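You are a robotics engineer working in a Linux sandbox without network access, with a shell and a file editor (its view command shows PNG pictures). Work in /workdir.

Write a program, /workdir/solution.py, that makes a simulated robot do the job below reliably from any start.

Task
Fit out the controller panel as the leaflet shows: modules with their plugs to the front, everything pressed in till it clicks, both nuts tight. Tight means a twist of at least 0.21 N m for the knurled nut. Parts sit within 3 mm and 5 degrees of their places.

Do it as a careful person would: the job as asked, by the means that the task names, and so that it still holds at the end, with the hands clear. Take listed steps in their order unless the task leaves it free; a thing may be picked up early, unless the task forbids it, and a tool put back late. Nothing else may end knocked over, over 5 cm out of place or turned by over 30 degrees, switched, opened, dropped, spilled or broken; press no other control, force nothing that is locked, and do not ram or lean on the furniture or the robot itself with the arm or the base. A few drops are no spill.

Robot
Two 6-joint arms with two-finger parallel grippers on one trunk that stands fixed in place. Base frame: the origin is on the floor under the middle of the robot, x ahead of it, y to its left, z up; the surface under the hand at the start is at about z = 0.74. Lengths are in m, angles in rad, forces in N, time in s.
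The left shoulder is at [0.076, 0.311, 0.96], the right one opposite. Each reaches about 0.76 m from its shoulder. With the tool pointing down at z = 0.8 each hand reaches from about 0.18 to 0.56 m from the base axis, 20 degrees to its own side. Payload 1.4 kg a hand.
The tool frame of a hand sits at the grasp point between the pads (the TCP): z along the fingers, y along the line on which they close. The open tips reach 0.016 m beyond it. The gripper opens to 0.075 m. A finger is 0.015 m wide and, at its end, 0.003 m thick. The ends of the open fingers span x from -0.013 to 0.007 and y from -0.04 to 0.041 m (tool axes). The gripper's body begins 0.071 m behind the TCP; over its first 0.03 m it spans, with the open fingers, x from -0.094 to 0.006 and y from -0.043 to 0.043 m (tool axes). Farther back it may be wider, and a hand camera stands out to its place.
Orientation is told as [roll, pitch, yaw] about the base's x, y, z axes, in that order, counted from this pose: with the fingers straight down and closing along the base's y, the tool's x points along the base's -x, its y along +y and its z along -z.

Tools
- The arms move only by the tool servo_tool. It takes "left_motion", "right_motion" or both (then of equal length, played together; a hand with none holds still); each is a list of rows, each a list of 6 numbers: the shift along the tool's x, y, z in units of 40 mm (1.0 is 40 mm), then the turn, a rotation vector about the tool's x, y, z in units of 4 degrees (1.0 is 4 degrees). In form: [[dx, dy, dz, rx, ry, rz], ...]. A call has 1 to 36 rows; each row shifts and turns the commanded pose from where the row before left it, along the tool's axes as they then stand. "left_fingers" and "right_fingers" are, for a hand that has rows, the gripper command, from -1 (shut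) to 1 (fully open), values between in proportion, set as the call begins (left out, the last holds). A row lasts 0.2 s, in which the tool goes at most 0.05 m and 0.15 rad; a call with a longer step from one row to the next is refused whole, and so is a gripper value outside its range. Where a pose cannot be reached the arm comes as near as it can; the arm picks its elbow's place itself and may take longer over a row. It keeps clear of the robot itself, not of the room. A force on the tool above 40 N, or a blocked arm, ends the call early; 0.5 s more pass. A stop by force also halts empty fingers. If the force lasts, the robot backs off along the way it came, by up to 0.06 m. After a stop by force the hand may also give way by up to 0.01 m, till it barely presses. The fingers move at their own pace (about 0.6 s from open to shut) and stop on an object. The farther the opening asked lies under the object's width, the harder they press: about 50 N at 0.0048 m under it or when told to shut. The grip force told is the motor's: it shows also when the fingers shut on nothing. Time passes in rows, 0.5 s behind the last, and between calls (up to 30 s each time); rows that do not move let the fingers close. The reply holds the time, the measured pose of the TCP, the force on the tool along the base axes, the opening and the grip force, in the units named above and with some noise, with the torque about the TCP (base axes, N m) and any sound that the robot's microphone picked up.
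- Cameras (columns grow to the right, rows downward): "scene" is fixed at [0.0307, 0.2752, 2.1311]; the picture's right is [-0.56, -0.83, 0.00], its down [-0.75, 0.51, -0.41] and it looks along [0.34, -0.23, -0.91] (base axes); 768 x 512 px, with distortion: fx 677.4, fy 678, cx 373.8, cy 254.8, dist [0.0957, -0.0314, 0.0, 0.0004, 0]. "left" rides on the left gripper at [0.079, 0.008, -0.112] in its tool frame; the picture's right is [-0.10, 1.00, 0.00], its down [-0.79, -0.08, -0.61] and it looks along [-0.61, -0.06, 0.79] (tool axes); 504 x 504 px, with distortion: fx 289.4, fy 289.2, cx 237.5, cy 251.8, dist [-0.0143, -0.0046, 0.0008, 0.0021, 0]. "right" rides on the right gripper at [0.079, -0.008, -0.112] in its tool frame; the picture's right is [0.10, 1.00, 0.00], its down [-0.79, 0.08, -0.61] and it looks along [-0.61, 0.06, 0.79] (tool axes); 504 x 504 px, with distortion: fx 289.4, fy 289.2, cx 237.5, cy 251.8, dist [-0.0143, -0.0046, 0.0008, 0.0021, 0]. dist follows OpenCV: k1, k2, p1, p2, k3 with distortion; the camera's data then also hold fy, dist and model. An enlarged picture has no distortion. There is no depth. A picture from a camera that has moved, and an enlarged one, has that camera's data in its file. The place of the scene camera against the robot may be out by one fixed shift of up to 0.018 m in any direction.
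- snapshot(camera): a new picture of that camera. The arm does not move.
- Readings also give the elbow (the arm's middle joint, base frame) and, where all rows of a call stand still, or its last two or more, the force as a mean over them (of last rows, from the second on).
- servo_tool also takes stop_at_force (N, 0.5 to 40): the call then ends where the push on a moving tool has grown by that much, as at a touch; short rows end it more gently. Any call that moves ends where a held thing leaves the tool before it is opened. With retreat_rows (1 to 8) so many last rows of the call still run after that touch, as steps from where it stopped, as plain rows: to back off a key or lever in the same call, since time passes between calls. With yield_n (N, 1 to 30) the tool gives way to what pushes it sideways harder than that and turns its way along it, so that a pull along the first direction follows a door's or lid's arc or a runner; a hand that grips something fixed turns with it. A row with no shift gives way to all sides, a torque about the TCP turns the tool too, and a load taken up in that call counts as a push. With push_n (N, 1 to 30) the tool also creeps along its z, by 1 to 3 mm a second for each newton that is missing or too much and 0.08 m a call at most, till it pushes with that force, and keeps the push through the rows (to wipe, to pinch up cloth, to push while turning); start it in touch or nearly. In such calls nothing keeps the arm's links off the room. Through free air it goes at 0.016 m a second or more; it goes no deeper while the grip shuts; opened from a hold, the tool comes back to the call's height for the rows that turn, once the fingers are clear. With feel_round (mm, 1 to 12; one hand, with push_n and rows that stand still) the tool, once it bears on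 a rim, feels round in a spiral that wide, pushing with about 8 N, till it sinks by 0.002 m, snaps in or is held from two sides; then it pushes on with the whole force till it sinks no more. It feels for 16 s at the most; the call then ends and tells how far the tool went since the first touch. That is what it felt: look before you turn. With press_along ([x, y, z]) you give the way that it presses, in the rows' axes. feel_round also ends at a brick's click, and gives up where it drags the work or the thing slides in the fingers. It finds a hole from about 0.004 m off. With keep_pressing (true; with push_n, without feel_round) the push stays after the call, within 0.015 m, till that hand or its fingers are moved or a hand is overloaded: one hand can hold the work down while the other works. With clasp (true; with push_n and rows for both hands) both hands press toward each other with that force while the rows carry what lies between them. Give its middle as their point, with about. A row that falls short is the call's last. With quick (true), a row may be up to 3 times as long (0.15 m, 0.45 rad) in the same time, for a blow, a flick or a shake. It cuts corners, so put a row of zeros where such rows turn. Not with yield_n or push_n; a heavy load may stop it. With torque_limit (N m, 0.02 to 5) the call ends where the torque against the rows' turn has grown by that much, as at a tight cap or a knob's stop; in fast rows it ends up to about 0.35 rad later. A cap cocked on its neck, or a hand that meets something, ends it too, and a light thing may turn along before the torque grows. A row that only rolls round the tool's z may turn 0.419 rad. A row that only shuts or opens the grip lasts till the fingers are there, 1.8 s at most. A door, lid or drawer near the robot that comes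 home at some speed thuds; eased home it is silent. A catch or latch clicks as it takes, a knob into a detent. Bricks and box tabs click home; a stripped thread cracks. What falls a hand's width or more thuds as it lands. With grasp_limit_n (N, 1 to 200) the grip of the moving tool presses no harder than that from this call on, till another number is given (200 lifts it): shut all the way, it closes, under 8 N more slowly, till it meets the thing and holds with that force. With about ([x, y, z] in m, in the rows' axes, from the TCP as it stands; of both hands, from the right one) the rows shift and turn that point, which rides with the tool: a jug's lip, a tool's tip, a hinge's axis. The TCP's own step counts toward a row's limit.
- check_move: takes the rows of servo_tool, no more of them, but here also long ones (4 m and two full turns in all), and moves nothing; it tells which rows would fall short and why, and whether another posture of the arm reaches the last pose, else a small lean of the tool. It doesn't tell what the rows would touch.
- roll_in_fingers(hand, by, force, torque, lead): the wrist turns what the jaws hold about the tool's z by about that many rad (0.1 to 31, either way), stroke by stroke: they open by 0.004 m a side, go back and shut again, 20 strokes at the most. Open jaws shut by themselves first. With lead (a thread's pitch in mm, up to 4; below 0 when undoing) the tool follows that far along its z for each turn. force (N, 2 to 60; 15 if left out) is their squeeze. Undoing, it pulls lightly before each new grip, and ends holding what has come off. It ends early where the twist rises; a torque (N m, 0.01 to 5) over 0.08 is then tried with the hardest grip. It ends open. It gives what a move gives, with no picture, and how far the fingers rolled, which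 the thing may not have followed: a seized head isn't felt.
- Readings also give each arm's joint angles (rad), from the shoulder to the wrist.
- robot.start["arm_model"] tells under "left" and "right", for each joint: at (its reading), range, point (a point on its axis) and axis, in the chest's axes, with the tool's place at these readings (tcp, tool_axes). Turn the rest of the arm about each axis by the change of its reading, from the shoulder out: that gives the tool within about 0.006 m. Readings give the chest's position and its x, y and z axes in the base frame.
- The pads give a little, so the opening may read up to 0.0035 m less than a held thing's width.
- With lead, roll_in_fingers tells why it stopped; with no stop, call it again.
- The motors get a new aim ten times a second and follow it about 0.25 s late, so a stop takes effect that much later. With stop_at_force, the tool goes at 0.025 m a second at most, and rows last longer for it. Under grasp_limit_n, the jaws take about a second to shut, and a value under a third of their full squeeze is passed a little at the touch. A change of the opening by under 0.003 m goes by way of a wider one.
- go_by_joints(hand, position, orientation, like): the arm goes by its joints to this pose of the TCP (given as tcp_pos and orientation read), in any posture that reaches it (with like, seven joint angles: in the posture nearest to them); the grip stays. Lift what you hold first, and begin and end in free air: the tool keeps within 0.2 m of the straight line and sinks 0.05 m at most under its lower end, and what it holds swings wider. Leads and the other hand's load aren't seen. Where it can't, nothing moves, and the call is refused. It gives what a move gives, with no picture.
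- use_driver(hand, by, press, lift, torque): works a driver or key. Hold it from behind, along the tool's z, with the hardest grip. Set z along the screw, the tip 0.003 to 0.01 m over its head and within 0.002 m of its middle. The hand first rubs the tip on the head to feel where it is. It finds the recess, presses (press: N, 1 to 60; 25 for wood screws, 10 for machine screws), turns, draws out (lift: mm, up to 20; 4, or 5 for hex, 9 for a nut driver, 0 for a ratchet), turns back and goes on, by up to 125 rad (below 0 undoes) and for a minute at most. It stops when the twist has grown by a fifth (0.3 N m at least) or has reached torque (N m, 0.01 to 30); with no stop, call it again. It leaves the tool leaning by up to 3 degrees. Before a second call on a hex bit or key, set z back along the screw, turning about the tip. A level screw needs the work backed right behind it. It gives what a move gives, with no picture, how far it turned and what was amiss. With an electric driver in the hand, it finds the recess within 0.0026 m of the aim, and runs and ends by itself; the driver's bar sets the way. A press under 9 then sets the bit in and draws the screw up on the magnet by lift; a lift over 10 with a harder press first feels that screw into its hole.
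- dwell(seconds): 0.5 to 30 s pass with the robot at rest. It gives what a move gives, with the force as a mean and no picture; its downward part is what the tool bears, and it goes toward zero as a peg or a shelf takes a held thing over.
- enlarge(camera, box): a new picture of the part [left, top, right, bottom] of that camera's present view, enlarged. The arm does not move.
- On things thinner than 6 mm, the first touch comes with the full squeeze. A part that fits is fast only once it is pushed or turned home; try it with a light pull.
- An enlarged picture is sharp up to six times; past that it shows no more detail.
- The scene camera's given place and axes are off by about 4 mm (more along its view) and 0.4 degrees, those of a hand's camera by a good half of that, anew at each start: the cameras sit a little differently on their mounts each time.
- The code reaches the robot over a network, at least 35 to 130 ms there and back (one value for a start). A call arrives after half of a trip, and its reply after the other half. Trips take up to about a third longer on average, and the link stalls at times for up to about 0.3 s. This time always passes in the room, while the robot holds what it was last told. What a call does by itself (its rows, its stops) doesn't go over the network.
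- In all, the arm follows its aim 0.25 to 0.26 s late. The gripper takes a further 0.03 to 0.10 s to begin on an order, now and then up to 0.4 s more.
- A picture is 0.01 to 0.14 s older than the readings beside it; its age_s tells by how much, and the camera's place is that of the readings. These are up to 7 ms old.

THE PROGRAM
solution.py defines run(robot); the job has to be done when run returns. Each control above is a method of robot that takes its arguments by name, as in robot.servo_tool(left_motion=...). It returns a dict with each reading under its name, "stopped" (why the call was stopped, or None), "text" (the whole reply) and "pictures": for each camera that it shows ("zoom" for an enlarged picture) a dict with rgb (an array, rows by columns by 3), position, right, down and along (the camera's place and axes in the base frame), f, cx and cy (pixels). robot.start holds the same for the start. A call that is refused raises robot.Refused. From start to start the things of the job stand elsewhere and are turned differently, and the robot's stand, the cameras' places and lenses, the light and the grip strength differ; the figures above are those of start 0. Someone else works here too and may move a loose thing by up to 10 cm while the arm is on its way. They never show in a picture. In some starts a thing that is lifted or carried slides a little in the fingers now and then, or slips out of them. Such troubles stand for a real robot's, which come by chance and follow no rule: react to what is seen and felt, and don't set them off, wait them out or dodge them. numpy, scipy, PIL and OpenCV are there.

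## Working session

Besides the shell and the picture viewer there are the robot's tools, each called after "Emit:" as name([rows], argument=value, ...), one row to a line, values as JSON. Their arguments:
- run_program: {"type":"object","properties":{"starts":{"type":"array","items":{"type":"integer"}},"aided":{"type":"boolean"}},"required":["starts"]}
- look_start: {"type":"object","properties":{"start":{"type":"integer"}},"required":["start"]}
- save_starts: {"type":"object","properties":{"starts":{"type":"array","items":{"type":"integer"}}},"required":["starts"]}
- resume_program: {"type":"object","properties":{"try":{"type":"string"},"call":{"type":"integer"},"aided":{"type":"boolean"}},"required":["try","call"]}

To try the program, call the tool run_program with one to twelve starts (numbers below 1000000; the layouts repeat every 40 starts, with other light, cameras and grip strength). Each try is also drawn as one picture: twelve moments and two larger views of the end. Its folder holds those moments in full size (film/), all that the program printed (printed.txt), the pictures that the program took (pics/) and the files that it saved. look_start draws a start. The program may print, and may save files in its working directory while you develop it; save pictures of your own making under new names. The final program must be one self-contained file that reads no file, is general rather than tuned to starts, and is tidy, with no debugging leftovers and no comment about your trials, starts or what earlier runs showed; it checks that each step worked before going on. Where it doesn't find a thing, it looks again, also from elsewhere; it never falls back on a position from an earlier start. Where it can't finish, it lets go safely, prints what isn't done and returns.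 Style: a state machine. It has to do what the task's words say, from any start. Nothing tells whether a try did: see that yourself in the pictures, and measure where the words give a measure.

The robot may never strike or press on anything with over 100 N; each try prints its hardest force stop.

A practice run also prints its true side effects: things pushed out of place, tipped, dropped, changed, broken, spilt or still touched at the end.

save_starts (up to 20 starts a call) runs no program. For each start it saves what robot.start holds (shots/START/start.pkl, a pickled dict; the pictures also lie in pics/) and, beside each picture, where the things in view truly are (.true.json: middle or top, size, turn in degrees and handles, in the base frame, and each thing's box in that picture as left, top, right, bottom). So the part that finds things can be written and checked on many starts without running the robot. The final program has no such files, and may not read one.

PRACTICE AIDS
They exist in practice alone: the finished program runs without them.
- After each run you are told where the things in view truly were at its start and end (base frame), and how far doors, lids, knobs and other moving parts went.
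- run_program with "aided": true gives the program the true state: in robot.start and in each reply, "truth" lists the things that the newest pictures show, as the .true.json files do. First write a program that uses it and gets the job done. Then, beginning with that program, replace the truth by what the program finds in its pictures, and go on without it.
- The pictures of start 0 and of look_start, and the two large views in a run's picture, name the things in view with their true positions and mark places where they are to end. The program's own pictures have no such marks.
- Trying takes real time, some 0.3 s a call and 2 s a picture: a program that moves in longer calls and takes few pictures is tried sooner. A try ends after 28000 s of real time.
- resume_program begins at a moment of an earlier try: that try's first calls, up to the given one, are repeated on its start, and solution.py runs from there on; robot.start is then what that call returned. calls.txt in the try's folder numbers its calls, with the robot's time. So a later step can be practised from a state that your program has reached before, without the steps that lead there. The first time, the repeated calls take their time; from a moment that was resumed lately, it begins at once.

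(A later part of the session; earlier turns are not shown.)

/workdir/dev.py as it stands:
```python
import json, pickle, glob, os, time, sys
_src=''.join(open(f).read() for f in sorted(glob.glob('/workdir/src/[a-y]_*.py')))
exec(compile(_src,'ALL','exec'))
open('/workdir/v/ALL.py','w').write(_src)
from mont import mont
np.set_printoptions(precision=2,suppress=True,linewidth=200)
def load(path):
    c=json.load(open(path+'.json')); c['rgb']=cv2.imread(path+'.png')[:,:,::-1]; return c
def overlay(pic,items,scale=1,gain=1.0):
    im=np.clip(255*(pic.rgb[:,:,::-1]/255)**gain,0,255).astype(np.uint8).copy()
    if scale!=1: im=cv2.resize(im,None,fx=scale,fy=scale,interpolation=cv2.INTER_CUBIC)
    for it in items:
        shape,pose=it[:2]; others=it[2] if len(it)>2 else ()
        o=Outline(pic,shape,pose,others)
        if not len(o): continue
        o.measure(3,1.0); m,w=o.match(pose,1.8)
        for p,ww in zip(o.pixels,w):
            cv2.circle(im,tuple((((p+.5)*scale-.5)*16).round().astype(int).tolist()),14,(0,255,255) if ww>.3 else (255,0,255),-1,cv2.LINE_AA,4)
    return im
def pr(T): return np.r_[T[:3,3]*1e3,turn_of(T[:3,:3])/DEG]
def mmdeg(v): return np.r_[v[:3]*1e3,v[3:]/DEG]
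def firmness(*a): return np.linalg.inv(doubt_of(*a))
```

```bash
cd /workdir; for s in 17 18; do echo "--- $s"; grep -E " tighten | >> " runs/011_start$s/log.txt | sed -E 's/ tcp.*lag/ lag/' | cut -c1-190 | tail -70; done
```

```text
--- 17
[122 287s] == tighten brass nut
[124 289s]     tighten 0.15 open 25.1 grip 57.0 head 59.9 lag [  0.9  -3.4   9.7  -7.5   0.9 -11.3] T [-9. 10.  0.] F [1.4 0.5 1. ]
[125 290s]     tighten 0.25 open 25.1 grip 57.8 head 59.7 lag [  2.6  -2.    6.2  -3.9   1.9 -15.2] T [-14.  21.   7.] F [ 6.7 -0.9  1.9]
[126 291s]     tighten 0.25 open 25.1 grip 57.9 head 59.7 lag [  2.7  -4.3  10.2  -7.4   1.8 -21.3] T [-12.  15.   5.] F [ 5.7 -1.4  1.4]
[127 292s]     tighten 0.35 open 25.1 grip 57.8 head 59.0 lag [  3.6  -2.6   7.2  -2.5   0.8 -18.7] T [-1. 39.  6.] F [ 6.8 -1.3  1.7]
[128 293s]     tighten 0.35 open 25.1 grip 58.1 head 58.1 lag [  3.7  -2.    6.2  -1.5   1.8 -16.6] T [ 3. 37. 12.] F [ 6.7 -1.4  1.9]
[129 294s]     tighten 0.35 open 25.1 grip 57.6 head 57.3 lag [  3.7  -1.8   5.9  -1.1   1.7 -15.5] T [ 3. 36.  4.] F [ 7.3 -1.2  1.6]
[130 295s]     tighten 0.35 open 25.1 grip 57.8 head 56.4 lag [  2.7   5.5  -8.6  10.6  -1.6 -15.3] T [12. 48.  6.] F [ 7.5 -2.1  1.5]
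[131 296s]     tighten 0.35 open 25.1 grip 57.6 head 55.4 lag [  2.8   3.6  -4.9   7.7  -1.  -15.4] T [11. 52.  4.] F [ 8.3 -1.5  1.7]
[132 297s]     tighten 0.35 open 25.1 grip 58.1 head 54.8 lag [  3.2  -3.3   8.1  -2.8  -0.9 -20.1] T [ 6. 40.  4.] F [ 5.4 -1.   1.4]
[133 298s]     tighten 0.35 open 25.1 grip 58.0 head 54.2 lag [  3.2  -2.    6.2  -2.3  -1.  -21. ] T [ 4. 32.  9.] F [ 6.8 -1.   2.3]
[134 299s]     tighten 0.35 open 25.1 grip 58.1 head 53.5 lag [  3.8  -2.9   7.9  -2.8   1.  -18.4] T [ 3. 39.  5.] F [ 5.8 -1.2  1.4]
[135 300s]     tighten 0.35 open 25.1 grip 58.0 head 52.6 lag [  3.7  -1.7   5.5  -0.5   1.1 -14.3] T [ 2. 42.  8.] F [ 6.7 -1.   2.5]
[136 301s]     tighten 0.35 open 25.1 grip 58.0 head 51.8 lag [  3.6  -1.6   5.3  -0.8  -0.1 -16.5] T [ 1. 38.  5.] F [ 7.  -0.6  2.1]
[137 302s]     tighten 0.35 open 25.1 grip 58.1 head 50.9 lag [  3.8  -2.5   6.7  -1.1   0.9 -15.3] T [ 3. 39.  6.] F [ 6.9 -0.6  2. ]
[138 303s]     tighten 0.35 open 25.1 grip 57.7 head 50.3 lag [  2.9  -3.7  10.2  -4.3  -1.5 -20.3] T [-2. 31.  7.] F [ 6.6 -1.1  0.9]
[139 304s]     tighten 0.45 open 25.1 grip 58.3 head 49.2 lag [  4.6  -4.    9.5  -2.3   0.  -21.3] T [-5. 24.  8.] F [2.2 1.6 0.7]
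[140 305s]     tighten 0.45 open 25.1 grip 58.3 head 48.1 lag [  5.   -1.    4.3   1.3   0.3 -19.6] T [-9. 15.  5.] F [ 1.3 -0.2  0. ]
[141 306s]     tighten 0.45 open 25.1 grip 57.8 head 46.7 lag [  4.8  -4.   10.2  -3.5  -0.6 -16.5] T [-18.  13.   5.] F [5.8 0.9 1.1]
[142 307s]     tighten 0.45 open 25.1 grip 58.4 head 45.4 lag [  4.9  -1.9   5.5   0.8  -0.1 -17. ] T [-2. 30.  8.] F [ 7.2 -2.1  1.8]
[143 308s]     tighten 0.45 open 25.1 grip 58.0 head 44.2 lag [  4.6  -4.8  10.2  -4.3  -1.5 -19.2] T [-19.   8.   8.] F [5.1 0.3 2.8]
[144 309s]     tighten 0.45 open 25.1 grip 58.3 head 42.9 lag [  5.3  -4.1   9.8  -2.9   1.2 -16.9] T [-15.   7.   8.] F [ 5.8 -0.9  1.7]
[145 310s]     tighten 0.45 open 24.9 grip 58.0 head 41.7 lag [  4.9  -5.2  12.1  -5.6  -0.6 -19.7] T [-18.   2.   7.] F [ 4.9 -0.6  1.3]
[146 311s]     tighten 0.45 open 24.9 grip 58.2 head 40.4 lag [  4.8  -1.3   4.8   1.7  -0.1 -16.8] T [-14.  10.   5.] F [ 1.7  0.5 -0.2]
[147 312s]     tighten 0.45 open 24.9 grip 57.9 head 39.2 lag [  4.6  -3.3   8.4  -2.2  -1.3 -18.6] T [-19.   9.   6.] F [2.9 1.  0.5]
[148 313s]     tighten 0.45 open 24.9 grip 58.0 head 37.8 lag [  4.9  -3.3   8.1  -1.2  -1.2 -16.3] T [-11.   3.   7.] F [1.4 0.2 0.7]
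[149 314s]     tighten 0.45 open 24.9 grip 58.4 head 36.7 lag [  4.6  -2.9   8.6  -2.4  -1.3 -20.4] T [-27.   5.   5.] F [5.7 0.4 1.8]
[150 315s]     tighten 0.45 open 24.9 grip 57.9 head 35.5 lag [  5.2  -4.6  11.1  -4.8  -0.1 -19.3] T [-25.  -2.   8.] F [ 4.9 -0.8  1.3]
[238 560s]    >> servo_tool stopped in row 5 (right hand): the torque grew by the amount asked; the commanded pose is now the measured one stopped in row 5 (right hand): the torque grew by t
[243 573s] == tighten brass nut
[245 576s]     tighten 0.15 open 24.9 grip 57.9 head 89.8 lag [ -4.3 -26.9  36.5 -42.4   2.8   6.9] T [  1. -34.   7.] F [-8.3 -2.5 -2.5]
[246 577s]     tighten 0.25 open 24.9 grip 58.1 head 89.7 lag [ -5.7 -20.4  20.6 -28.9   5.4  16.6] T [ 11. -44.  22.] F [-7.5 -2.5 -2.8]
[247 578s]     tighten 0.35 open 24.9 grip 58.3 head 89.5 lag [ -7.4 -13.8   6.6 -18.6   6.2  23.3] T [  1. -39.  19.] F [-7.3 -3.2 -3.2]
[248 579s]     tighten 0.45 open 24.9 grip 57.9 head 89.3 lag [ -8.5 -14.6   9.1 -20.1   8.9  30.1] T [  0. -44.  18.] F [-7.9 -3.5 -2.5]
[249 580s]     tighten 0.45 open 24.9 grip 57.9 head 89.0 lag [ -8.8 -16.9  13.1 -22.3   9.   31. ] T [  1. -44.  24.] F [-7.7 -3.  -3.4]
--- 18
[184 393s]     tighten 1.5 open 26.9 grip 52.9 head 16.8 lag [  17.    18.4  -25.5   18.5    5.1 -133.1] T [-12. -36.  95.] F [ 4.  -0.8  1.5]
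[185 394s]     tighten 1.5 open 26.9 grip 52.9 head 16.3 lag [  18.1   13.7  -15.5   12.6    7.4 -132.6] T [-12. -32.  97.] F [ 2.8 -1.5  2. ]
[186 395s]     tighten 1.8 open 27.3 grip 52.9 head 14.2 lag [  19.5   -7.3   25.4  -14.     7.5 -136.3] T [-18. -33.  96.] F [-4.7  2.  -0.7]
[187 396s]     tighten 1.8 open 27.7 grip 53.8 head 11.7 lag [  20.5    8.3   -4.7    7.6   11.4 -128.5] T [-10. -31.  88.] F [-2.7  0.8 -0.8]
[188 397s]     tighten 1.8 open 27.7 grip 52.9 head 7.0 lag [ 17.9  -1.5  13.6  -2.2  12.  -94.8] T [-28. -10.  62.] F [ 6.1 -1.3  1.9]
[189 399s]    >> servo_tool stopped in row 2 (left hand): the held thing left the tool; the commanded pose is now the measured one stopped in row 2 (left hand): the held thing left the tool;
[189 399s]     tighten 1.8 open 0.0 grip 40.6 head -3.4 lag [0. 0. 0. 0. 0. 0.] T [-3.  5.  0.] F [-0.4 -0.7  0.3]
[190 400s]     tighten 1.8 open 0.0 grip 40.4 head -13.8 lag [ 3.2 12.  -4.2 16.1  0.1 -7.6] T [-2. -8.  7.] F [-3.8  1.9  0. ]
[191 401s]     tighten 1.8 open 0.0 grip 40.3 head -24.5 lag [ 3.   0.7  6.4  2.   4.9 -6.5] T [0. 3. 6.] F [-2.5  2.2  0.8]
[192 402s]     tighten 1.8 open 0.0 grip 41.0 head -34.8 lag [  3.9  -8.9  33.9 -10.    4.5 -10.6] T [-3. -2.  5.] F [-4.1  2.7  1.1]
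[193 404s]     tighten 1.8 open 0.0 grip 41.1 head -45.2 lag [ 5.4  3.1 -1.8 12.5  7.5 -6.3] T [-3.  1.  0.] F [ 5.5 -2.  -0.2]
[194 405s]     tighten 1.8 open 0.0 grip 40.6 head -55.5 lag [  4.7   1.4  -7.7  15.    0.4 -10.5] T [2. 3. 4.] F [ 4.2 -1.5  0.9]
[195 406s]     tighten 1.8 open 0.0 grip 40.9 head -65.8 lag [ 5.8 -4.6 28.2 -5.9 -1.8 -4.9] T [-1. -5.  3.] F [-4.1  2.5  0.6]
[196 407s]     tighten 1.8 open 0.0 grip 40.5 head -76.0 lag [  4.6  -0.4 -12.7  21.    4.1  -8.2] T [-6.  2.  4.] F [0.6 0.1 0.9]
[197 409s]     tighten 1.8 open 0.0 grip 40.8 head -85.9 lag [ 5.7 -0.1 11.9  2.1  6.2 -8.8] T [-3. -2.  1.] F [-3.4  2.  -0.1]
[301 694s] == tighten brass nut
[303 696s]     tighten 0.2 open 25.7 grip 52.8 head 22.9 lag [  2.5  18.2 -29.7  39.3  -8.6  -9.3] T [25. 18. 31.] F [ 4.9 -4.3  3.8]
[304 697s]     tighten 0.3 open 25.7 grip 53.1 head 22.9 lag [  3.8   6.3  -5.7  19.4  -9.7 -20.2] T [24. 16. 35.] F [ 5.3 -4.5  2.8]
[305 698s]     tighten 0.4 open 25.7 grip 53.2 head 22.7 lag [  3.2  11.9 -16.8  27.8 -14.7 -29.1] T [20. 19. 35.] F [ 4.5 -4.   3. ]
[306 699s]     tighten 0.5 open 25.7 grip 53.0 head 22.7 lag [  6.9   0.9   6.    9.6 -14.9 -38.2] T [ 1. 12. 38.] F [ 4.2 -4.6  2.4]
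[307 700s]     tighten 0.6 open 25.7 grip 52.3 head 22.5 lag [  7.4   9.2 -11.5  25.4 -19.9 -42.7] T [-3.  9. 43.] F [ 4.1 -4.2  2.7]
[308 701s]     tighten 0.7 open 25.7 grip 52.6 head 22.3 lag [  8.6   9.2 -12.4  26.2 -23.5 -51.1] T [ 7.  6. 49.] F [ 1.  -0.3  0.9]
[309 702s]     tighten 0.8 open 25.7 grip 53.2 head 22.2 lag [ 10.2   3.6   0.6  14.8 -26.2 -61.7] T [-10.  14.  51.] F [ 5.  -2.4  2.9]
[310 703s]     tighten 1.0 open 25.7 grip 52.8 head 21.8 lag [ 13.8   4.    0.4  16.5 -29.  -71.7] T [-20.  12.  69.] F [ 2.5 -2.1  2. ]
[311 704s]     tighten 1.0 open 25.7 grip 53.0 head 21.5 lag [ 13.4  -0.3   7.4  10.  -32.  -73.7] T [-25.   8.  75.] F [ 2.8 -1.8  3.1]
[312 705s]     tighten 1.0 open 25.7 grip 53.7 head 21.2 lag [ 13.7   3.1   2.   14.  -30.8 -74.3] T [-14.   3.  74.] F [ 3.6 -3.4  2.5]
[313 706s]     tighten 1.0 open 25.7 grip 53.3 head 20.9 lag [ 13.4   1.1   5.6  11.  -32.  -74.4] T [-20.   7.  79.] F [ 3.3 -4.2  3.9]
[314 707s]     tighten 1.0 open 25.7 grip 52.4 head 20.6 lag [ 12.6   6.2  -5.4  20.4 -34.6 -74.3] T [-10.   7.  75.] F [ 5.  -3.1  2.4]
[315 708s]     tighten 1.0 open 26.1 grip 53.3 head 20.2 lag [ 13.2   5.6  -3.3  19.5 -33.3 -71.7] T [ 7. 21. 73.] F [ 6.3 -5.8  3. ]
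[316 709s]     tighten 1.0 open 26.1 grip 53.1 head 19.7 lag [ 13.9   7.6  -8.2  23.8 -31.5 -70.4] T [ 1. 16. 79.] F [ 4.7 -5.4  3.4]
[317 710s]     tighten 1.0 open 26.1 grip 52.8 head 19.3 lag [ 13.3   3.1   0.   16.4 -33.3 -70.7] T [-19.   9.  77.] F [ 2.8 -3.3  3.3]
[318 711s]     tighten 1.0 open 26.1 grip 52.9 head 18.9 lag [ 13.2   4.8  -1.6  17.9 -33.8 -71.7] T [-16.   8.  72.] F [ 4.1 -3.   3.4]
[319 712s]     tighten 1.0 open 26.1 grip 52.7 head 18.8 lag [ 13.1   0.3   7.1   8.7 -35.4 -77.2] T [-3. 11. 77.] F [ 4.1 -2.9  1.6]
[320 713s]     tighten 1.2 open 26.1 grip 53.0 head 18.0 lag [ 15.5   8.9 -11.9  28.6 -40.3 -80.7] T [-23.   6.  75.] F [-0.8  0.8  2.1]
[321 714s]     tighten 1.2 open 26.1 grip 52.9 head 17.0 lag [ 15.3   9.9 -12.9  29.7 -41.6 -77.6] T [-28.   5.  74.] F [ 4.4 -2.2  2.3]
[322 716s]     tighten 1.2 open 26.1 grip 53.0 head 16.1 lag [ 16.1   7.3  -7.8  25.  -40.3 -76.8] T [-26.   2.  73.] F [ 3.4 -2.3  3. ]
[323 716s]     tighten 1.2 open 26.1 grip 53.3 head 15.1 lag [ 16.1   7.5  -8.1  25.4 -42.2 -77.5] T [-22.   3.  73.] F [ 3.3 -2.7  2.3]
[324 718s]     tighten 1.2 open 26.5 grip 53.1 head 14.2 lag [ 15.8   8.1  -9.7  27.4 -43.3 -76.3] T [-22.   1.  75.] F [ 4.1 -3.3  1.8]
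[325 718s]     tighten 1.2 open 26.5 grip 53.5 head 12.9 lag [ 16.1  13.2 -21.3  39.3 -43.4 -71.2] T [-15.   3.  69.] F [0.2 0.6 1.2]
[326 720s]     tighten 1.2 open 26.5 grip 52.7 head 11.9 lag [ 15.8  11.8 -17.8  36.2 -45.6 -73.2] T [-19.  -2.  72.] F [ 2.8 -2.2  2.2]
[327 720s]     tighten 1.2 open 26.5 grip 52.9 head 10.8 lag [ 16.    4.5  -1.3  19.3 -45.7 -74.2] T [-28.  -1.  69.] F [ 3.  -1.6  2.3]
[328 722s]     tighten 1.2 open 26.5 grip 53.3 head 9.8 lag [ 15.7   5.6  -6.1  25.3 -48.3 -73.4] T [-4. -2. 79.] F [ 3.  -3.9  2.5]
[329 723s]     tighten 1.2 open 26.5 grip 53.5 head 8.9 lag [ 16.4   6.8  -7.3  25.3 -47.5 -76. ] T [-29. -12.  68.] F [ 3.5 -1.7  3. ]
[330 724s]     tighten 1.2 open 26.5 grip 52.8 head 8.0 lag [ 15.7   6.2  -6.   24.  -50.4 -77.4] T [-31. -13.  67.] F [ 1.6 -1.3  3.8]
[331 725s]     tighten 1.2 open 26.5 grip 52.8 head 7.1 lag [ 15.8   6.1  -5.5  23.4 -49.9 -74.8] T [-29. -16.  71.] F [ 2.7 -2.   3.7]
[332 726s]     tighten 1.5 open 26.9 grip 52.9 head 5.2 lag [ 19.4   5.   -3.7  22.9 -59.5 -81.9] T [-50. -16.  68.] F [1.8 0.1 2.7]
[333 727s]     tighten 1.5 open 26.9 grip 52.6 head 3.5 lag [ 19.8   8.7  -8.5  25.9 -61.2 -85.1] T [-27. -15.  87.] F [ 4.9 -4.8  2. ]
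[334 728s]     tighten 1.5 open 26.9 grip 53.5 head 1.9 lag [ 20.3   3.1   0.2  18.1 -61.4 -88.6] T [-61. -24.  72.] F [ 1.2 -1.   2.6]
[335 729s]     tighten 1.5 open 26.9 grip 52.6 head 0.2 lag [ 20.9   4.5  -2.6  22.3 -61.4 -86.5] T [-62. -28.  70.] F [0.2 1.7 2.6]
[336 730s]     tighten 1.5 open 26.9 grip 53.4 head -1.6 lag [ 21.2   7.2  -6.8  27.1 -60.8 -84.5] T [-50. -13.  81.] F [ 5.3 -2.5  2.1]
[337 731s]     tighten 1.5 open 26.9 grip 52.4 head -3.6 lag [ 22.3   4.7  -2.8  24.9 -58.9 -79.6] T [-63. -22.  64.] F [ 1.6 -0.3  3.3]
[338 732s]     tighten 1.5 open 26.9 grip 53.2 head -5.8 lag [ 22.5   4.3  -1.   21.8 -58.  -78.3] T [-61. -20.  65.] F [ 2.1 -0.3  2.2]
[339 733s]     tighten 1.5 open 26.9 grip 52.9 head -8.3 lag [ 21.9   7.1  -7.7  28.4 -58.1 -71. ] T [-57. -17.  55.] F [1.5 0.3 3.3]
[340 734s]     tighten 1.5 open 26.5 grip 53.2 head -10.9 lag [ 22.2   5.7  -4.4  25.2 -58.7 -69.6] T [-63. -16.  51.] F [1.  2.5 2.1]
[341 735s]     tighten 1.5 open 26.5 grip 53.3 head -14.4 lag [ 22.9   7.9 -10.5  35.  -54.2 -53.3] T [-60. -12.  40.] F [ 1.8 -0.2  3.1]
[342 736s]     tighten 1.5 open 25.7 grip 53.0 head -19.0 lag [ 24.6   2.9   2.8  17.3 -45.8 -37.6] T [-46.  -3.  25.] F [4.3 0.8 3. ]
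[343 737s]     tighten 1.5 open 25.7 grip 53.5 head -21.9 lag [ 22.5   8.3  -8.9  24.3 -58.3 -65.7] T [-46.   4.  59.] F [2.2 0.4 2.7]
[344 738s]     tighten 1.8 open 25.7 grip 53.3 head -24.7 lag [ 25.2   5.8  -5.2  24.6 -79.1 -93.6] T [-60.  17.  83.] F [2.8 0.4 3. ]
[345 739s]     tighten 1.8 open 25.7 grip 53.3 head -27.1 lag [ 26.2   3.9  -2.   22.  -81.1 -99.6] T [-55.  16.  93.] F [2.6 1.  3.3]
[346 740s]     tighten 1.8 open 26.1 grip 52.6 head -29.7 lag [ 26.3   2.8   2.4  15.8 -80.6 -96.2] T [-49.  13.  88.] F [2.8 1.2 3.2]
[347 741s]     tighten 1.8 open 26.5 grip 52.7 head -32.7 lag [ 25.4   7.   -8.4  27.2 -81.6 -89. ] T [-50.   1.  93.] F [-1.   2.7  3.8]
[348 742s]     tighten 1.8 open 26.5 grip 53.0 head -35.7 lag [ 25.8   5.6  -4.1  23.1 -80.7 -87.7] T [-38.  22.  85.] F [2.9 1.6 2.1]
[349 743s]     tighten 1.8 open 26.9 grip 53.1 head -39.1 lag [ 26.1   3.2   0.2  19.  -80.6 -81.4] T [-28.  22.  81.] F [ 3.3 -0.5  3.4]
[350 744s]     tighten 1.8 open 26.9 grip 52.7 head -43.0 lag [ 24.4   6.7  -7.5  25.9 -81.4 -73.1] T [-24.  16.  72.] F [3.  0.4 2.1]
[351 746s]    >> servo_tool stopped in row 2 (left hand): the held thing left the tool; the commanded pose is now the measured one stopped in row 2 (left hand): the held thing left the tool;
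[351 746s]     tighten 1.8 open 0.0 grip 37.3 head -52.3 lag [0. 0. 0. 0. 0. 0.] T [-4. -3.  2.] F [-0.9  0.3 -1.3]
[352 747s]     tighten 1.8 open 0.0 grip 37.9 head -62.7 lag [  2.6   1.9   3.4   3.1  -9.1 -10.7] T [-1. -3.  2.] F [-0.8 -0.1  0.5]
[353 748s]     tighten 1.8 open 0.0 grip 37.7 head -72.7 lag [  2.6   1.4   4.9   6.2  -6.1 -13.4] T [ 3. -1.  4.] F [1.8 0.  0.4]
[354 749s]     tighten 1.8 open 0.0 grip 37.6 head -82.6 lag [ 4.2  0.8  4.9  0.  -9.5 -7.4] T [1. 1. 4.] F [ 2.1 -1.3  0.2]
[355 750s]     tighten 1.8 open 0.0 grip 38.0 head -91.7 lag [  3.8   1.6   3.7   8.3  -6.8 -14.6] T [-3.  1.  2.] F [ 1.4 -0.8 -0.6]
```

```bash
cd /workdir; for s in 1 6 7 10 12 17 18; do echo "--- $s"; grep -E "     height|== tighten|== reach_nut" runs/011_start$s/log.txt | awk '/height/{printf "%s ", $4; next} /reach/{printf "\n"; next} {printf "T"}'; echo; done;  for s in 1 6 7 10 12; do echo "--- $s"; grep -E "  tighten | >> " runs/011_start$s/log.txt | sed -E 's/ open.*head/ /; s/ tcp.*T \[/ T [/; s/ F .*//' | awk '/>>/{print substr($0,1,100); next} {printf "%s:%s(%s) ", $4, $5, $NF}' | cut -c1-900; echo; done
```

```text
--- 1

6.4 5.87 5.28 4.89 4.23 3.77 3.26 2.92 2.44 1.66 1.44 0.8 0.31 0.34 -0.08 -0.28 -0.66 -0.43 T
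6.83 6.71 6.21 5.82 5.39 4.96 4.44 4.04 3.68 3.15 2.76 2.33 1.92 1.12 0.93 0.38 -0.05 -0.35 -0.29 T
--- 6

6.85 6.34 5.77 5.26 4.62 4.15 3.48 3.05 2.57 2.04 1.48 0.93 0.41 0.04 -0.39 -0.35 -0.4 T
6.93 6.52 6.02 5.56 5.05 4.68 4.19 3.73 3.38 3.06 2.45 1.93 1.54 1.07 0.58 0.13 -0.31 -0.75 -0.77 -0.7 T
--- 7

6.92 6.38 5.82 5.28 4.79 4.11 3.92 3.23 2.71 2.37 1.69 1.24 0.76 0.46 -0.06 -0.36 -0.27 T
6.35 6.44 6.06 5.79 5.35 4.82 4.59 4.26 3.65 3.32 3.01 2.57 2.31 1.81 1.69 0.95 0.66 0.11 -0.23 -0.66 -1.0 -0.93 
--- 10

6.84 6.61 5.52 5.11 5.99 5.47 4.95 4.64 4.72 4.06 3.66 3.16 2.62 2.58 1.95 1.66 1.13 0.44 0.03 0.08 -0.37 -0.22 T
-0.22 
--- 12

6.61 6.18 5.44 5.32 4.83 4.4 3.78 2.89 2.72 2.28 1.68 1.06 0.77 0.38 0.07 -0.54 -0.58 -0.42 T
6.5 5.97 5.38 4.97 4.57 4.11 3.59 3.29 2.81 2.4 1.87 1.51 1.23 0.9 0.11 -0.45 -0.77 -1.17 -1.14 -1.26 T
--- 17

5.76 5.23 5.06 4.87 3.98 3.85 2.36 2.15 1.28 1.2 0.43 0.07 0.15 T
6.24 6.23 5.84 5.44 5.06 4.7 4.27 3.86 3.45 2.99 2.71 2.42 1.9 1.55 1.21 0.55 0.31 -0.11 -0.54 -0.98 -0.99 -1.11 T
--- 18

6.67 6.06 5.57 5.14 4.57 4.0 3.5 3.04 2.42 1.95 1.51 0.93 0.54 -0.05 -0.69 -0.43 -0.32 T
7.1 6.96 6.43 5.98 5.64 5.25 4.94 4.52 3.98 3.72 3.35 2.98 2.45 2.17 1.62 1.34 0.99 0.61 0.21 -0.24 -0.42 -0.26 T
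--- 1
0.15:60.6(3.]) 0.25:60.5(8.]) 0.35:60.5(12.]) 0.45:60.5(25.]) 0.15:29.7(-9.]) 0.15:29.2(9.]) 0.15:28.8(6.]) 0.15:28.7(12.]) 0.25:28.3(15.]) 0.25:28.3(18.]) 0.35:28.2(16.]) 0.45:27.9(16.]) 0.45:27.6(36.]) 0.45:27.6(11.]) 

--- 6
0.15:60.0(9.]) 0.25:59.9(14.]) 0.35:59.7(21.]) 0.45:59.3(29.]) 0.45:58.9(29.]) 0.45:58.6(25.]) 0.45:58.3(32.]) 0.45:58.0(28.]) 0.45:57.7(27.]) 0.45:57.4(30.]) 0.45:57.2(32.]) [276 676s]    >> servo_tool stopped in row 7 (left hand): the torque grew by the amount asked; the c
[279 683s]    >> servo_tool stopped in row 8 (left hand): the torque grew by the amount asked; the c
0.15:30.1(-10.]) 0.25:30.1(-5.]) 0.35:30.2(-4.]) 0.45:30.3(1.]) 

--- 7
[212 434s]    >> servo_tool stopped in row 17 (left hand): the torque grew by the amount asked; the 
0.2:60.0(4.]) 0.3:59.6(8.]) 0.3:58.5(-4.]) 0.3:57.5(0.]) 0.3:57.0(6.]) 0.3:56.9(11.]) 0.4:56.4(20.]) 0.4:56.3(22.]) 0.5:55.8(32.]) 0.5:55.6(32.]) 0.5:55.5(35.]) 0.6:55.0(44.]) 0.6:54.7(42.]) 0.6:54.6(48.]) 0.7:54.2(49.]) 0.7:54.0(46.]) 0.8:53.7(56.]) 0.8:53.6(59.]) 1.0:52.7(72.]) 1.0:52.2(76.]) 1.0:51.8(78.]) 1.0:51.6(80.]) 1.2:48.0(27.]) 1.2:44.4(33.]) 1.2:40.8(32.]) 1.2:37.1(33.]) 1.2:33.3(25.]) 1.2:29.7(40.]) 1.2:26.1(31.]) 1.2:22.7(30.]) 1.2:19.1(32.]) 1.2:15.4(31.]) 1.2:11.6(34.]) 1.2:8.0(36.]) 1.5:2.4(33.]) 1.5:-1.2(76.]) 1.5:-3.5(95.]) 1.5:-5.4(99.]) 1.5:-7.3(99.]) 1.5:-9.9(89.]) 1.5:-13.7(78.]) 1.5:-17.4(76.]) 1.5:-20.9(70.]) 1.5:-25.1(73.]) 1.5:-30.0(61.]) 1.5:-35.3(49.]) 1.8:-43.7(27.]) 1.8:-48.0(87.]) 1.8:-52.0(97.]) 1.8:-56.2(101.]) 1.8:-60.6(92.]) 1.8:-67.0(10.]) 1.8:-75.3(28.]) 1.8:-83.1(37.]) [273 512s]    >> servo_tool stopped in row 2 (left hand): the held thing left the
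1.8:-93.5(0.]) 1.8:-103.7(1.]) 1.8:-113.8(4.]) 1.8:-123.9(4.]) 

--- 10
[43 71s]    >> servo_tool stopped in row 5 (right hand): the held thing left the tool; the commanded
[113 198s]    >> servo_tool stopped in row 1 (left hand): the force on the tool passed its limit at 
[128 261s]    >> servo_tool stopped in row 3 (left hand): the torque grew by the amount asked; the c
[143 315s]    >> servo_tool stopped in row 4 (left hand): the torque grew by the amount asked; the c
[161 384s]    >> servo_tool stopped in row 4 (left hand): the torque grew by the amount asked; the c
[164 388s]    >> servo_tool stopped in row 3 (left hand): the torque grew by the amount asked; the c
0.15:59.9(10.]) 0.15:59.4(5.]) 0.15:58.8(7.]) 0.15:58.2(3.]) 0.15:57.4(5.]) 0.15:56.5(2.]) 0.15:55.6(5.]) 0.15:54.2(-6.]) 0.15:52.8(-1.]) 0.15:51.9(5.]) 0.15:51.3(6.]) 0.15:51.0(18.]) 0.25:50.3(21.]) 0.25:49.9(20.]) 0.25:49.4(20.]) 0.25:49.0(23.]) 0.25:48.7(22.]) 0.25:48.3(19.]) 0.25:47.9(18.]) 0.25:47.5(26.]) 0.25:47.2(25.]) 0.25:46.7(16.]) 0.25:46.3(26.]) 0.25:45.9(27.]) 0.35:45.2(29.]) 0.35:44.7(27.]) 0.35:44.2(28.]) 0.35:44.1(26.]) 0.45:43.2(30.]) 0.45:42.8(35.]) 0.45:42.5(33.]) 

--- 12
0.2:59.2(-2.]) 0.2:58.5(-5.]) 0.2:57.7(-5.]) 0.2:57.0(-5.]) 0.2:56.3(0.]) 0.2:55.8(-2.]) 0.2:55.2(0.]) 0.2:54.8(0.]) 0.2:54.4(-1.]) 0.2:54.1(6.]) 0.2:53.8(11.]) 0.2:53.6(10.]) 0.3:53.4(14.]) 0.3:53.2(10.]) 0.4:53.0(21.]) 0.5:52.5(26.]) 0.5:52.2(23.]) 0.5:51.8(31.]) 0.5:51.7(29.]) 0.6:51.3(33.]) 0.6:51.0(33.]) 0.6:50.7(32.]) 0.6:50.3(33.]) 0.6:50.0(34.]) 0.6:49.8(34.]) 0.7:49.2(36.]) 0.7:48.5(41.]) 0.7:48.0(43.]) 0.7:47.6(36.]) 0.7:47.1(42.]) 0.7:46.8(46.]) 0.8:46.5(46.]) 1.0:45.5(55.]) 1.0:44.2(57.]) 1.0:43.4(54.]) 1.0:42.5(56.]) 1.0:41.7(56.]) 1.0:41.0(57.]) 1.0:40.3(63.]) 1.0:39.6(57.]) 1.0:38.9(51.]) 1.0:38.4(59.])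 1.0:37.8(63.]) 1.0:37.3(61.]) 1.2:36.4(78.]) 1.2:35.7(81.]) 1.2:35.3(72.]) 1.2:34.8(72.]) 1.2:34.1(105.]) 1.2:33.5(76.]) 1.2:33.0(79.]) 1.2:32.5(89.]) 1.2:31.8(73.]) 1.2:31.5(77.]) 1.2:31.1(77.]) 1.2:30.5(71.]) 1.5:29.5(88.]) 1.5:28.3(91.]) 1.5:27.4(91.]) 1.5:26.6(94.]) 1.5
1.8:-4.9(-3.]) 1.8:-15.5(3.]) 1.8:-26.4(6.]) 1.8:-36.9(5.]) 1.8:-47.7(5.]) 1.8:-58.3(9.]) 0.2:29.8(-5.]) 0.3:29.8(-2.]) 0.4:29.6(1.]) 0.5:29.1(6.]) 0.5:29.0(13.]) 0.6:28.6(29.]) 0.6:28.5(13.]) 0.7:28.1(16.]) 0.7:27.6(17.]) 0.7:27.5(13.]) 0.8:26.9(21.]) 0.8:26.6(25.]) 0.8:26.3(26.]) 1.0:25.0(13.]) 1.0:23.7(16.]) 1.0:22.7(13.]) 1.0:21.8(14.]) 1.0:20.7(14.]) 1.0:19.6(14.]) 1.0:18.6(15.]) 1.0:17.6(15.]) 1.0:16.2(18.]) 1.0:15.0(21.]) 1.0:14.0(16.]) 1.0:12.9(18.]) 1.2:10.8(17.]) 1.2:8.6(17.]) 1.2:6.2(16.]) 1.2:4.0(20.]) 1.2:1.9(21.]) 1.2:-0.1(22.]) 1.2:-2.2(19.]) 1.2:-4.5(21.]) 1.2:-6.8(26.]) 1.2:-9.2(26.]) 1.2:-11.5(25.]) 1.2:-13.6(23.]) 1.5:-17.8(34.]) 1.5:-22.3(29.]) 1.5:-26.7(30.]) 1.5:-31.1(32.]) 1.5:-36.0(32.]) 1.5:-40.6(48.]) 1.5:-42.1(96.]) 1.5:-42.6(104.]) 1.5:-43.1(110.]) 1.5:-43.6(107.]) 1.5:-43.9(115.]) 1.5:-44.2(109.]) 1.8:-46.0(116.]) 1.8:-47.8(115.]) 1.8:-49.8(113.]) 1.8:-52.3(1
1.8:-71.3(-5.]) 1.8:-81.5(6.]) 1.8:-91.8(4.]) 1.8:-101.5(6.]) 1.8:-111.0(4.]) 
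```

```bash
cd /workdir; grep -n "== choose yellow\|== fitted\|GIVING" runs/011_start0/log.txt | head; grep -v "   search" runs/011_start0/log.txt | awk '/== fitted white module/{f=1} f' | sed 's/  */ /g; s/ prior.*//' | cut -c1-150 | head -90
```

```text
68:[49 74s] == fitted grey module
115:[84 125s] == fitted white module
215:[170 262s] == choose yellow module
259:[214 362s] == choose yellow module
293:[254 439s] == choose yellow module
327:[294 516s] == choose yellow module
361:[334 593s] == choose yellow module
395:[374 670s] == choose yellow module
429:[414 747s] == choose yellow module
[84 125s] == fitted white module
[84 125s] == choose white module
[84 125s] == plan yellow module
[84 125s] left lean 50 from -7 to -0 tip [ 3. 0. 50.] skew 0 seat dz 6 cost 4.0
[84 125s] == approach yellow module
[86 129s] fit#38 yellow module 0.98/83 d [ 0.6 2.4 1.7 0.8 -0.4 -0.8]
[86 129s] == pick yellow module
[88 131s] fit#39 yellow module 0.97/161 d [ 0.6 0.4 0.2 0.2 -0. 0. ]
[91 137s] == plan yellow module
[91 137s] left lean 50 from -8 to -0 tip [ 3. 0. 50.] skew 0 seat dz 6 cost 4.0
[91 137s] == approach yellow module
[93 139s] fit#40 yellow module 0.97/73 d [-1. 1. -0.4 -0. 0.1 0.2]
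[93 139s] == pick yellow module
[95 140s] fit#41 yellow module 0.94/177 d [ 1.2 -0.9 -0.2 -0. -0.1 -0.1]
[100 147s] fit#42 yellow module 0.88/164 d [ 0.1 0. 0.3 -0.8 0.5 0.1]
[100 147s] opening 27.4 hold vs plan [-1.5 -1. 0.7 -0.9 0.4 0.1]
[100 147s] == carry yellow module
[100 147s] left lean 51 to -0 tip [ 4. 0. 49.] skew 0 seat dz 6 cost 3.5
[100 147s] == hover yellow module
[102 151s] fit#43 yellow module 0.89/71 d [ 0.1 -0.1 -0.3 -0.7 0.2 0.1]
[102 151s] fit#44 panel 0.83/478 d [-2.1 -1. -1.7 0.1 0.4 -0.1]
[104 153s] fit#45 panel 0.91/527 d [-0.9 -0.8 1.2 -0. -0.1 -0.3]
[104 153s] fit#46 yellow module 0.90/120 d [-0.1 0.1 0.2 -0.9 0.1 0.1]
[104 153s] == land yellow module
[106 156s] fit#47 panel 0.92/509 d [ 0.8 3.7 -1.2 0.3 0.1 0.2]
[106 156s] fit#48 yellow module 0.92/120 d [ 0. 0.1 0. -0.9 0.2 0.1]
[106 156s] in place [-3.3 1.6 10.8 4.4 -0. -0.2]
[106 156s] miss [-3.1 1.6 0.8 -0.1 -0.2 -0.2] F [ 2.4 -2.7 7.4]
[106 156s] == adjust yellow module
[106 156s] == land yellow module
[108 160s] fit#49 panel 0.91/513 d [ 0.4 3.6 -1.4 0.3 0.1 0.2]
[108 160s] fit#50 yellow module 0.91/113 d [ 0.1 0.1 -0. -0.9 -0.1 0.1]
[108 160s] in place [ 0.4 -0. 6.5 4.2 -0.1 0.3]
[108 160s] miss [ 0.4 -0. -3.6 -0.3 -0.2 0.3] F [ 1.6 -1.6 4.9]
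[108 160s] == push yellow module
[110 162s] fit#51 panel 0.91/474 d [ 0.3 4.6 -2.4 0.6 0.3 0.1]
[110 162s] fit#52 yellow module 0.92/113 d [-0.1 0.1 0. -0.8 -0.1 0.1]
[110 162s] in place [ 0.5 0.1 3.9 4.3 -0.6 0.2]
[110 162s] read [ 0.8 4.6 1.5 4.9 -0.3 0.3] hardest 12.7
[110 162s] == let_go yellow module
[113 166s] == check yellow module
[114 166s] fit#53 panel 0.84/523 d [ 0.4 2.3 1.6 -0.1 -0.1 0.3]
[114 166s] fit#54 yellow module 0.98/143 d [ 0.2 -3. 0.5 -1.7 -3.5 -0.1]
[114 166s] off seat [ 1.4 -0.5 3.6 1.7 -4.8 0.3]
[114 166s] == press yellow module
[116 170s] fit#55 panel 0.85/485 d [ 0.1 -2.2 -2.9 -0. 0.2 -0.3]
[118 175s] >> servo_tool stopped in row 5 (left hand): the arm was blocked (hand on something outside); the commanded pose is now the measured one sto
[119 178s] >> servo_tool stopped in row 10 (left hand): the arm was blocked (hand on something outside); the commanded pose is now the measured one st
[121 181s] == check yellow module
[122 181s] fit#56 panel 0.59/477 d [-1.4 -2.2 1.6 -0.1 0.2 -0.5]
[122 181s] fit#57 yellow module 0.73/112 d [ 0.5 -0.1 1.6 -4.9 6.3 1.1]
[122 181s] off seat [ 1.9 -0.2 4.4 -3.5 2.5 1.4]
[122 181s] == press yellow module
[124 184s] fit#58 panel 0.81/437 d [ 1. 1.2 -1.5 0.1 -0.2 0.4]
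[126 189s] >> servo_tool stopped in row 5 (left hand): the arm was blocked (hand on something outside); the commanded pose is now the measured one sto
[127 192s] >> servo_tool stopped in row 10 (left hand): the arm was blocked (hand on something outside); the commanded pose is now the measured one st
[129 195s] == check yellow module
[130 195s] fit#59 panel 0.81/558 d [ 0.3 1. 1.4 -0. -0.2 0.4]
[130 195s] fit#60 yellow module 0.91/68 d [-0.4 0.7 2.9 3.4 3.7 -0.5]
[130 195s] off seat [1.4 0.4 6.3 0.6 5.7 0.8]
[130 195s] == press yellow module
[132 198s] fit#61 panel 0.74/386 d [-0.6 -1.5 -2. 0. 0.2 -0.3]
[134 203s] >> servo_tool stopped in row 5 (left hand): the arm was blocked (hand on something outside); the commanded pose is now the measured one sto
[135 206s] >> servo_tool stopped in row 10 (left hand): the arm was blocked (hand on something outside); the commanded pose is now the measured one st
[137 209s] == check yellow module
[138 209s] fit#62 panel 0.82/604 d [ 0.1 -0.5 2.2 0.1 -0.2 0.1]
[138 209s] fit#63 yellow module 0.94/78 d [-0.5 0.2 1.6 -0. 2.4 1.1]
[138 209s] off seat [0.8 0.6 6.6 0.4 7. 1.7]
[138 209s] == press yellow module
[140 211s] fit#64 panel 0.72/307 d [ 0.3 2.1 -1.9 0.2 0.2 0.1]
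[142 216s] >> servo_tool stopped in row 5 (left hand): the arm was blocked (hand on something outside); the commanded pose is now the measured one sto
[143 220s] >> servo_tool stopped in row 10 (left hand): the arm was blocked (hand on something outside); the commanded pose is now the measured one st
[145 222s] == check yellow module
[146 222s] fit#65 panel 0.82/565 d [ 1.6 1.5 2.1 -0.2 -0.2 0.4]
[146 222s] fit#66 yellow module 0.96/70 d [-0.1 -0. 1.3 -0.3 2. 0.3]
[146 222s] off seat [0.7 0.5 6.6 0. 7.6 1.7]
[146 222s] == press yellow module
[148 225s] fit#67 panel 0.72/329 d [-1.5 -2.7 -2.2 -0. 0.3 -0.5]
[150 230s] >> servo_tool stopped in row 5 (left hand): the arm was blocked (hand on something outside); the commanded pose is now the measured one sto
[151 233s] >> servo_tool stopped in row 10 (left hand): the arm was blocked (hand on something outside); the commanded pose is now the measured one st
[153 236s] == check yellow module
[154 236s] fit#68 panel 0.82/599 d [ 0.1 -0.9 1.7 -0.1 -0.3 0.1]
[154 236s] fit#69 yellow module 0.93/82 d [-0.3 0.1 1.4 -0.3 1.7 0.6]
[154 236s] off seat [ 0.4 0.5 6.6 -0.3 7.8 2. ]
[154 236s] == press yellow module
[156 238s] fit#70 panel 0.74/347 d [ 0.1 0.6 -1.5 0.1 0.2 -0.1]
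[158 243s] >> servo_tool stopped in row 5 (left hand): the arm was blocked (hand on something outside); the commanded pose is now the measured one sto
[159 246s] >> servo_tool stopped in row 10 (left hand): the arm was blocked (hand on something outside); the commanded pose is now the measured one st
[161 249s] == check yellow module
[162 249s] fit#71 panel 0.75/381 d [0.4 1.9 1.3 0.3 0. 0.1]
```

View /workdir/runs/011_start0/film.png

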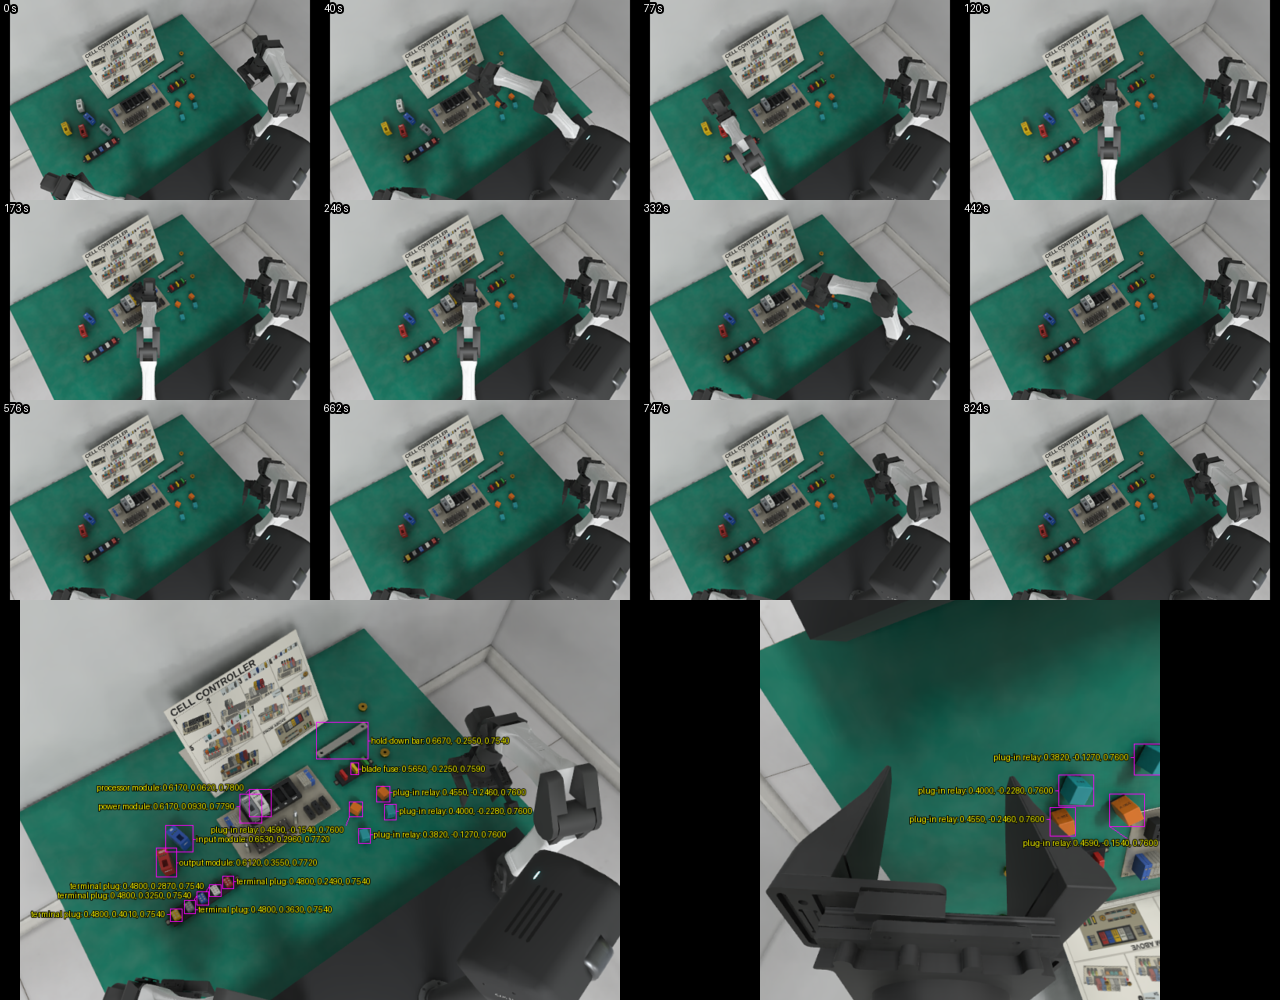

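```bash
cd /workdir; grep -v "   search" runs/011_start0/log.txt | sed -n 196,228p | sed 's/  */ /g; s/ prior.*//' | cut -c1-170; python ov.py 011_start0 54 57 63 69 s.6 n4
```

```text
[172 270s] == look_around yellow module
[174 276s] fit#77 panel 0.69/395 d [-5.5 -0.8 -1.9 0.3 0.3 -0.8]
[174 276s] yellow module None
[174 276s] == find yellow module
[185 280s] yellow module None
[185 280s] == tour yellow module
[187 288s] fit#78 panel 0.91/310 d [ 2.1 3.9 -2.2 0.5 -0.3 0.1]
[190 296s] fit#79 panel 0.93/179 d [-7.2 -1.3 -6.5 -0.4 0.4 0.5]
[193 306s] fit#80 panel 0.89/329 d [ 0.4 0.6 1.7 -0.1 -0.3 -0.1]
[196 314s] fit#81 panel 0.96/231 d [ 1.7 0.1 1.2 0.1 -0.2 0. ]
[199 323s] fit#82 panel 0.88/186 d [-3.4 -2.8 -1.8 -0.2 0.4 -0.1]
[202 332s] fit#83 panel 0.91/303 d [ 0.1 1.8 2.2 0.5 -0. -0.1]
[205 340s] fit#84 panel 0.00/0 d [0. 0. 0. 0. 0. 0.]
[205 340s] fit#85 panel 0.00/0 d [0. 0. 0. 0. 0. 0.]
[207 350s] >> servo_tool None heard: thud
[208 350s] fit#86 panel 0.95/49 d [-2.6 -0.1 -2.6 -0.1 0.3 0.1]
[211 357s] fit#87 panel 0.82/101 d [ 0.5 5. -4.6 0.6 0.1 0.2]
[214 362s] fit#88 panel 0.97/58 d [-1. -3. -5.8 -0.4 0.3 -0.2]
[214 362s] yellow module None
[214 362s] cpu 8s
[214 362s] == choose yellow module
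[214 362s] == find yellow module
[225 365s] yellow module None
[225 365s] == tour yellow module
[227 373s] fit#89 panel 0.97/158 d [ 0.7 -0.7 0.9 -0.1 -0.1 -0. ]
[230 379s] fit#90 panel 0.95/184 d [-0.5 1.3 -0.3 0.1 -0. 0.1]
[233 386s] fit#91 panel 0.89/307 d [-0.6 0.1 1.3 -0.1 -0.1 -0.1]
[236 393s] fit#92 panel 0.97/233 d [ 1.8 -0.8 1.1 -0.1 -0.2 -0. ]
[239 401s] fit#93 panel 0.91/319 d [-3. -2.4 -1.2 -0.2 0.4 -0. ]
[242 409s] fit#94 panel 0.92/302 d [-0.2 2.1 2.3 0.4 0. 0.1]
[245 418s] fit#95 panel 0.95/23 d [-1.1 0.7 -1.2 0.2 0.1 -0.1]
[248 426s] fit#96 panel 0.94/52 d [-0.7 -0.4 -0.9 -0.1 0.1 0. ]
[251 433s] fit#97 panel 0.82/95 d [ 2. 5. -3.2 0.5 -0.1 0.2]
```

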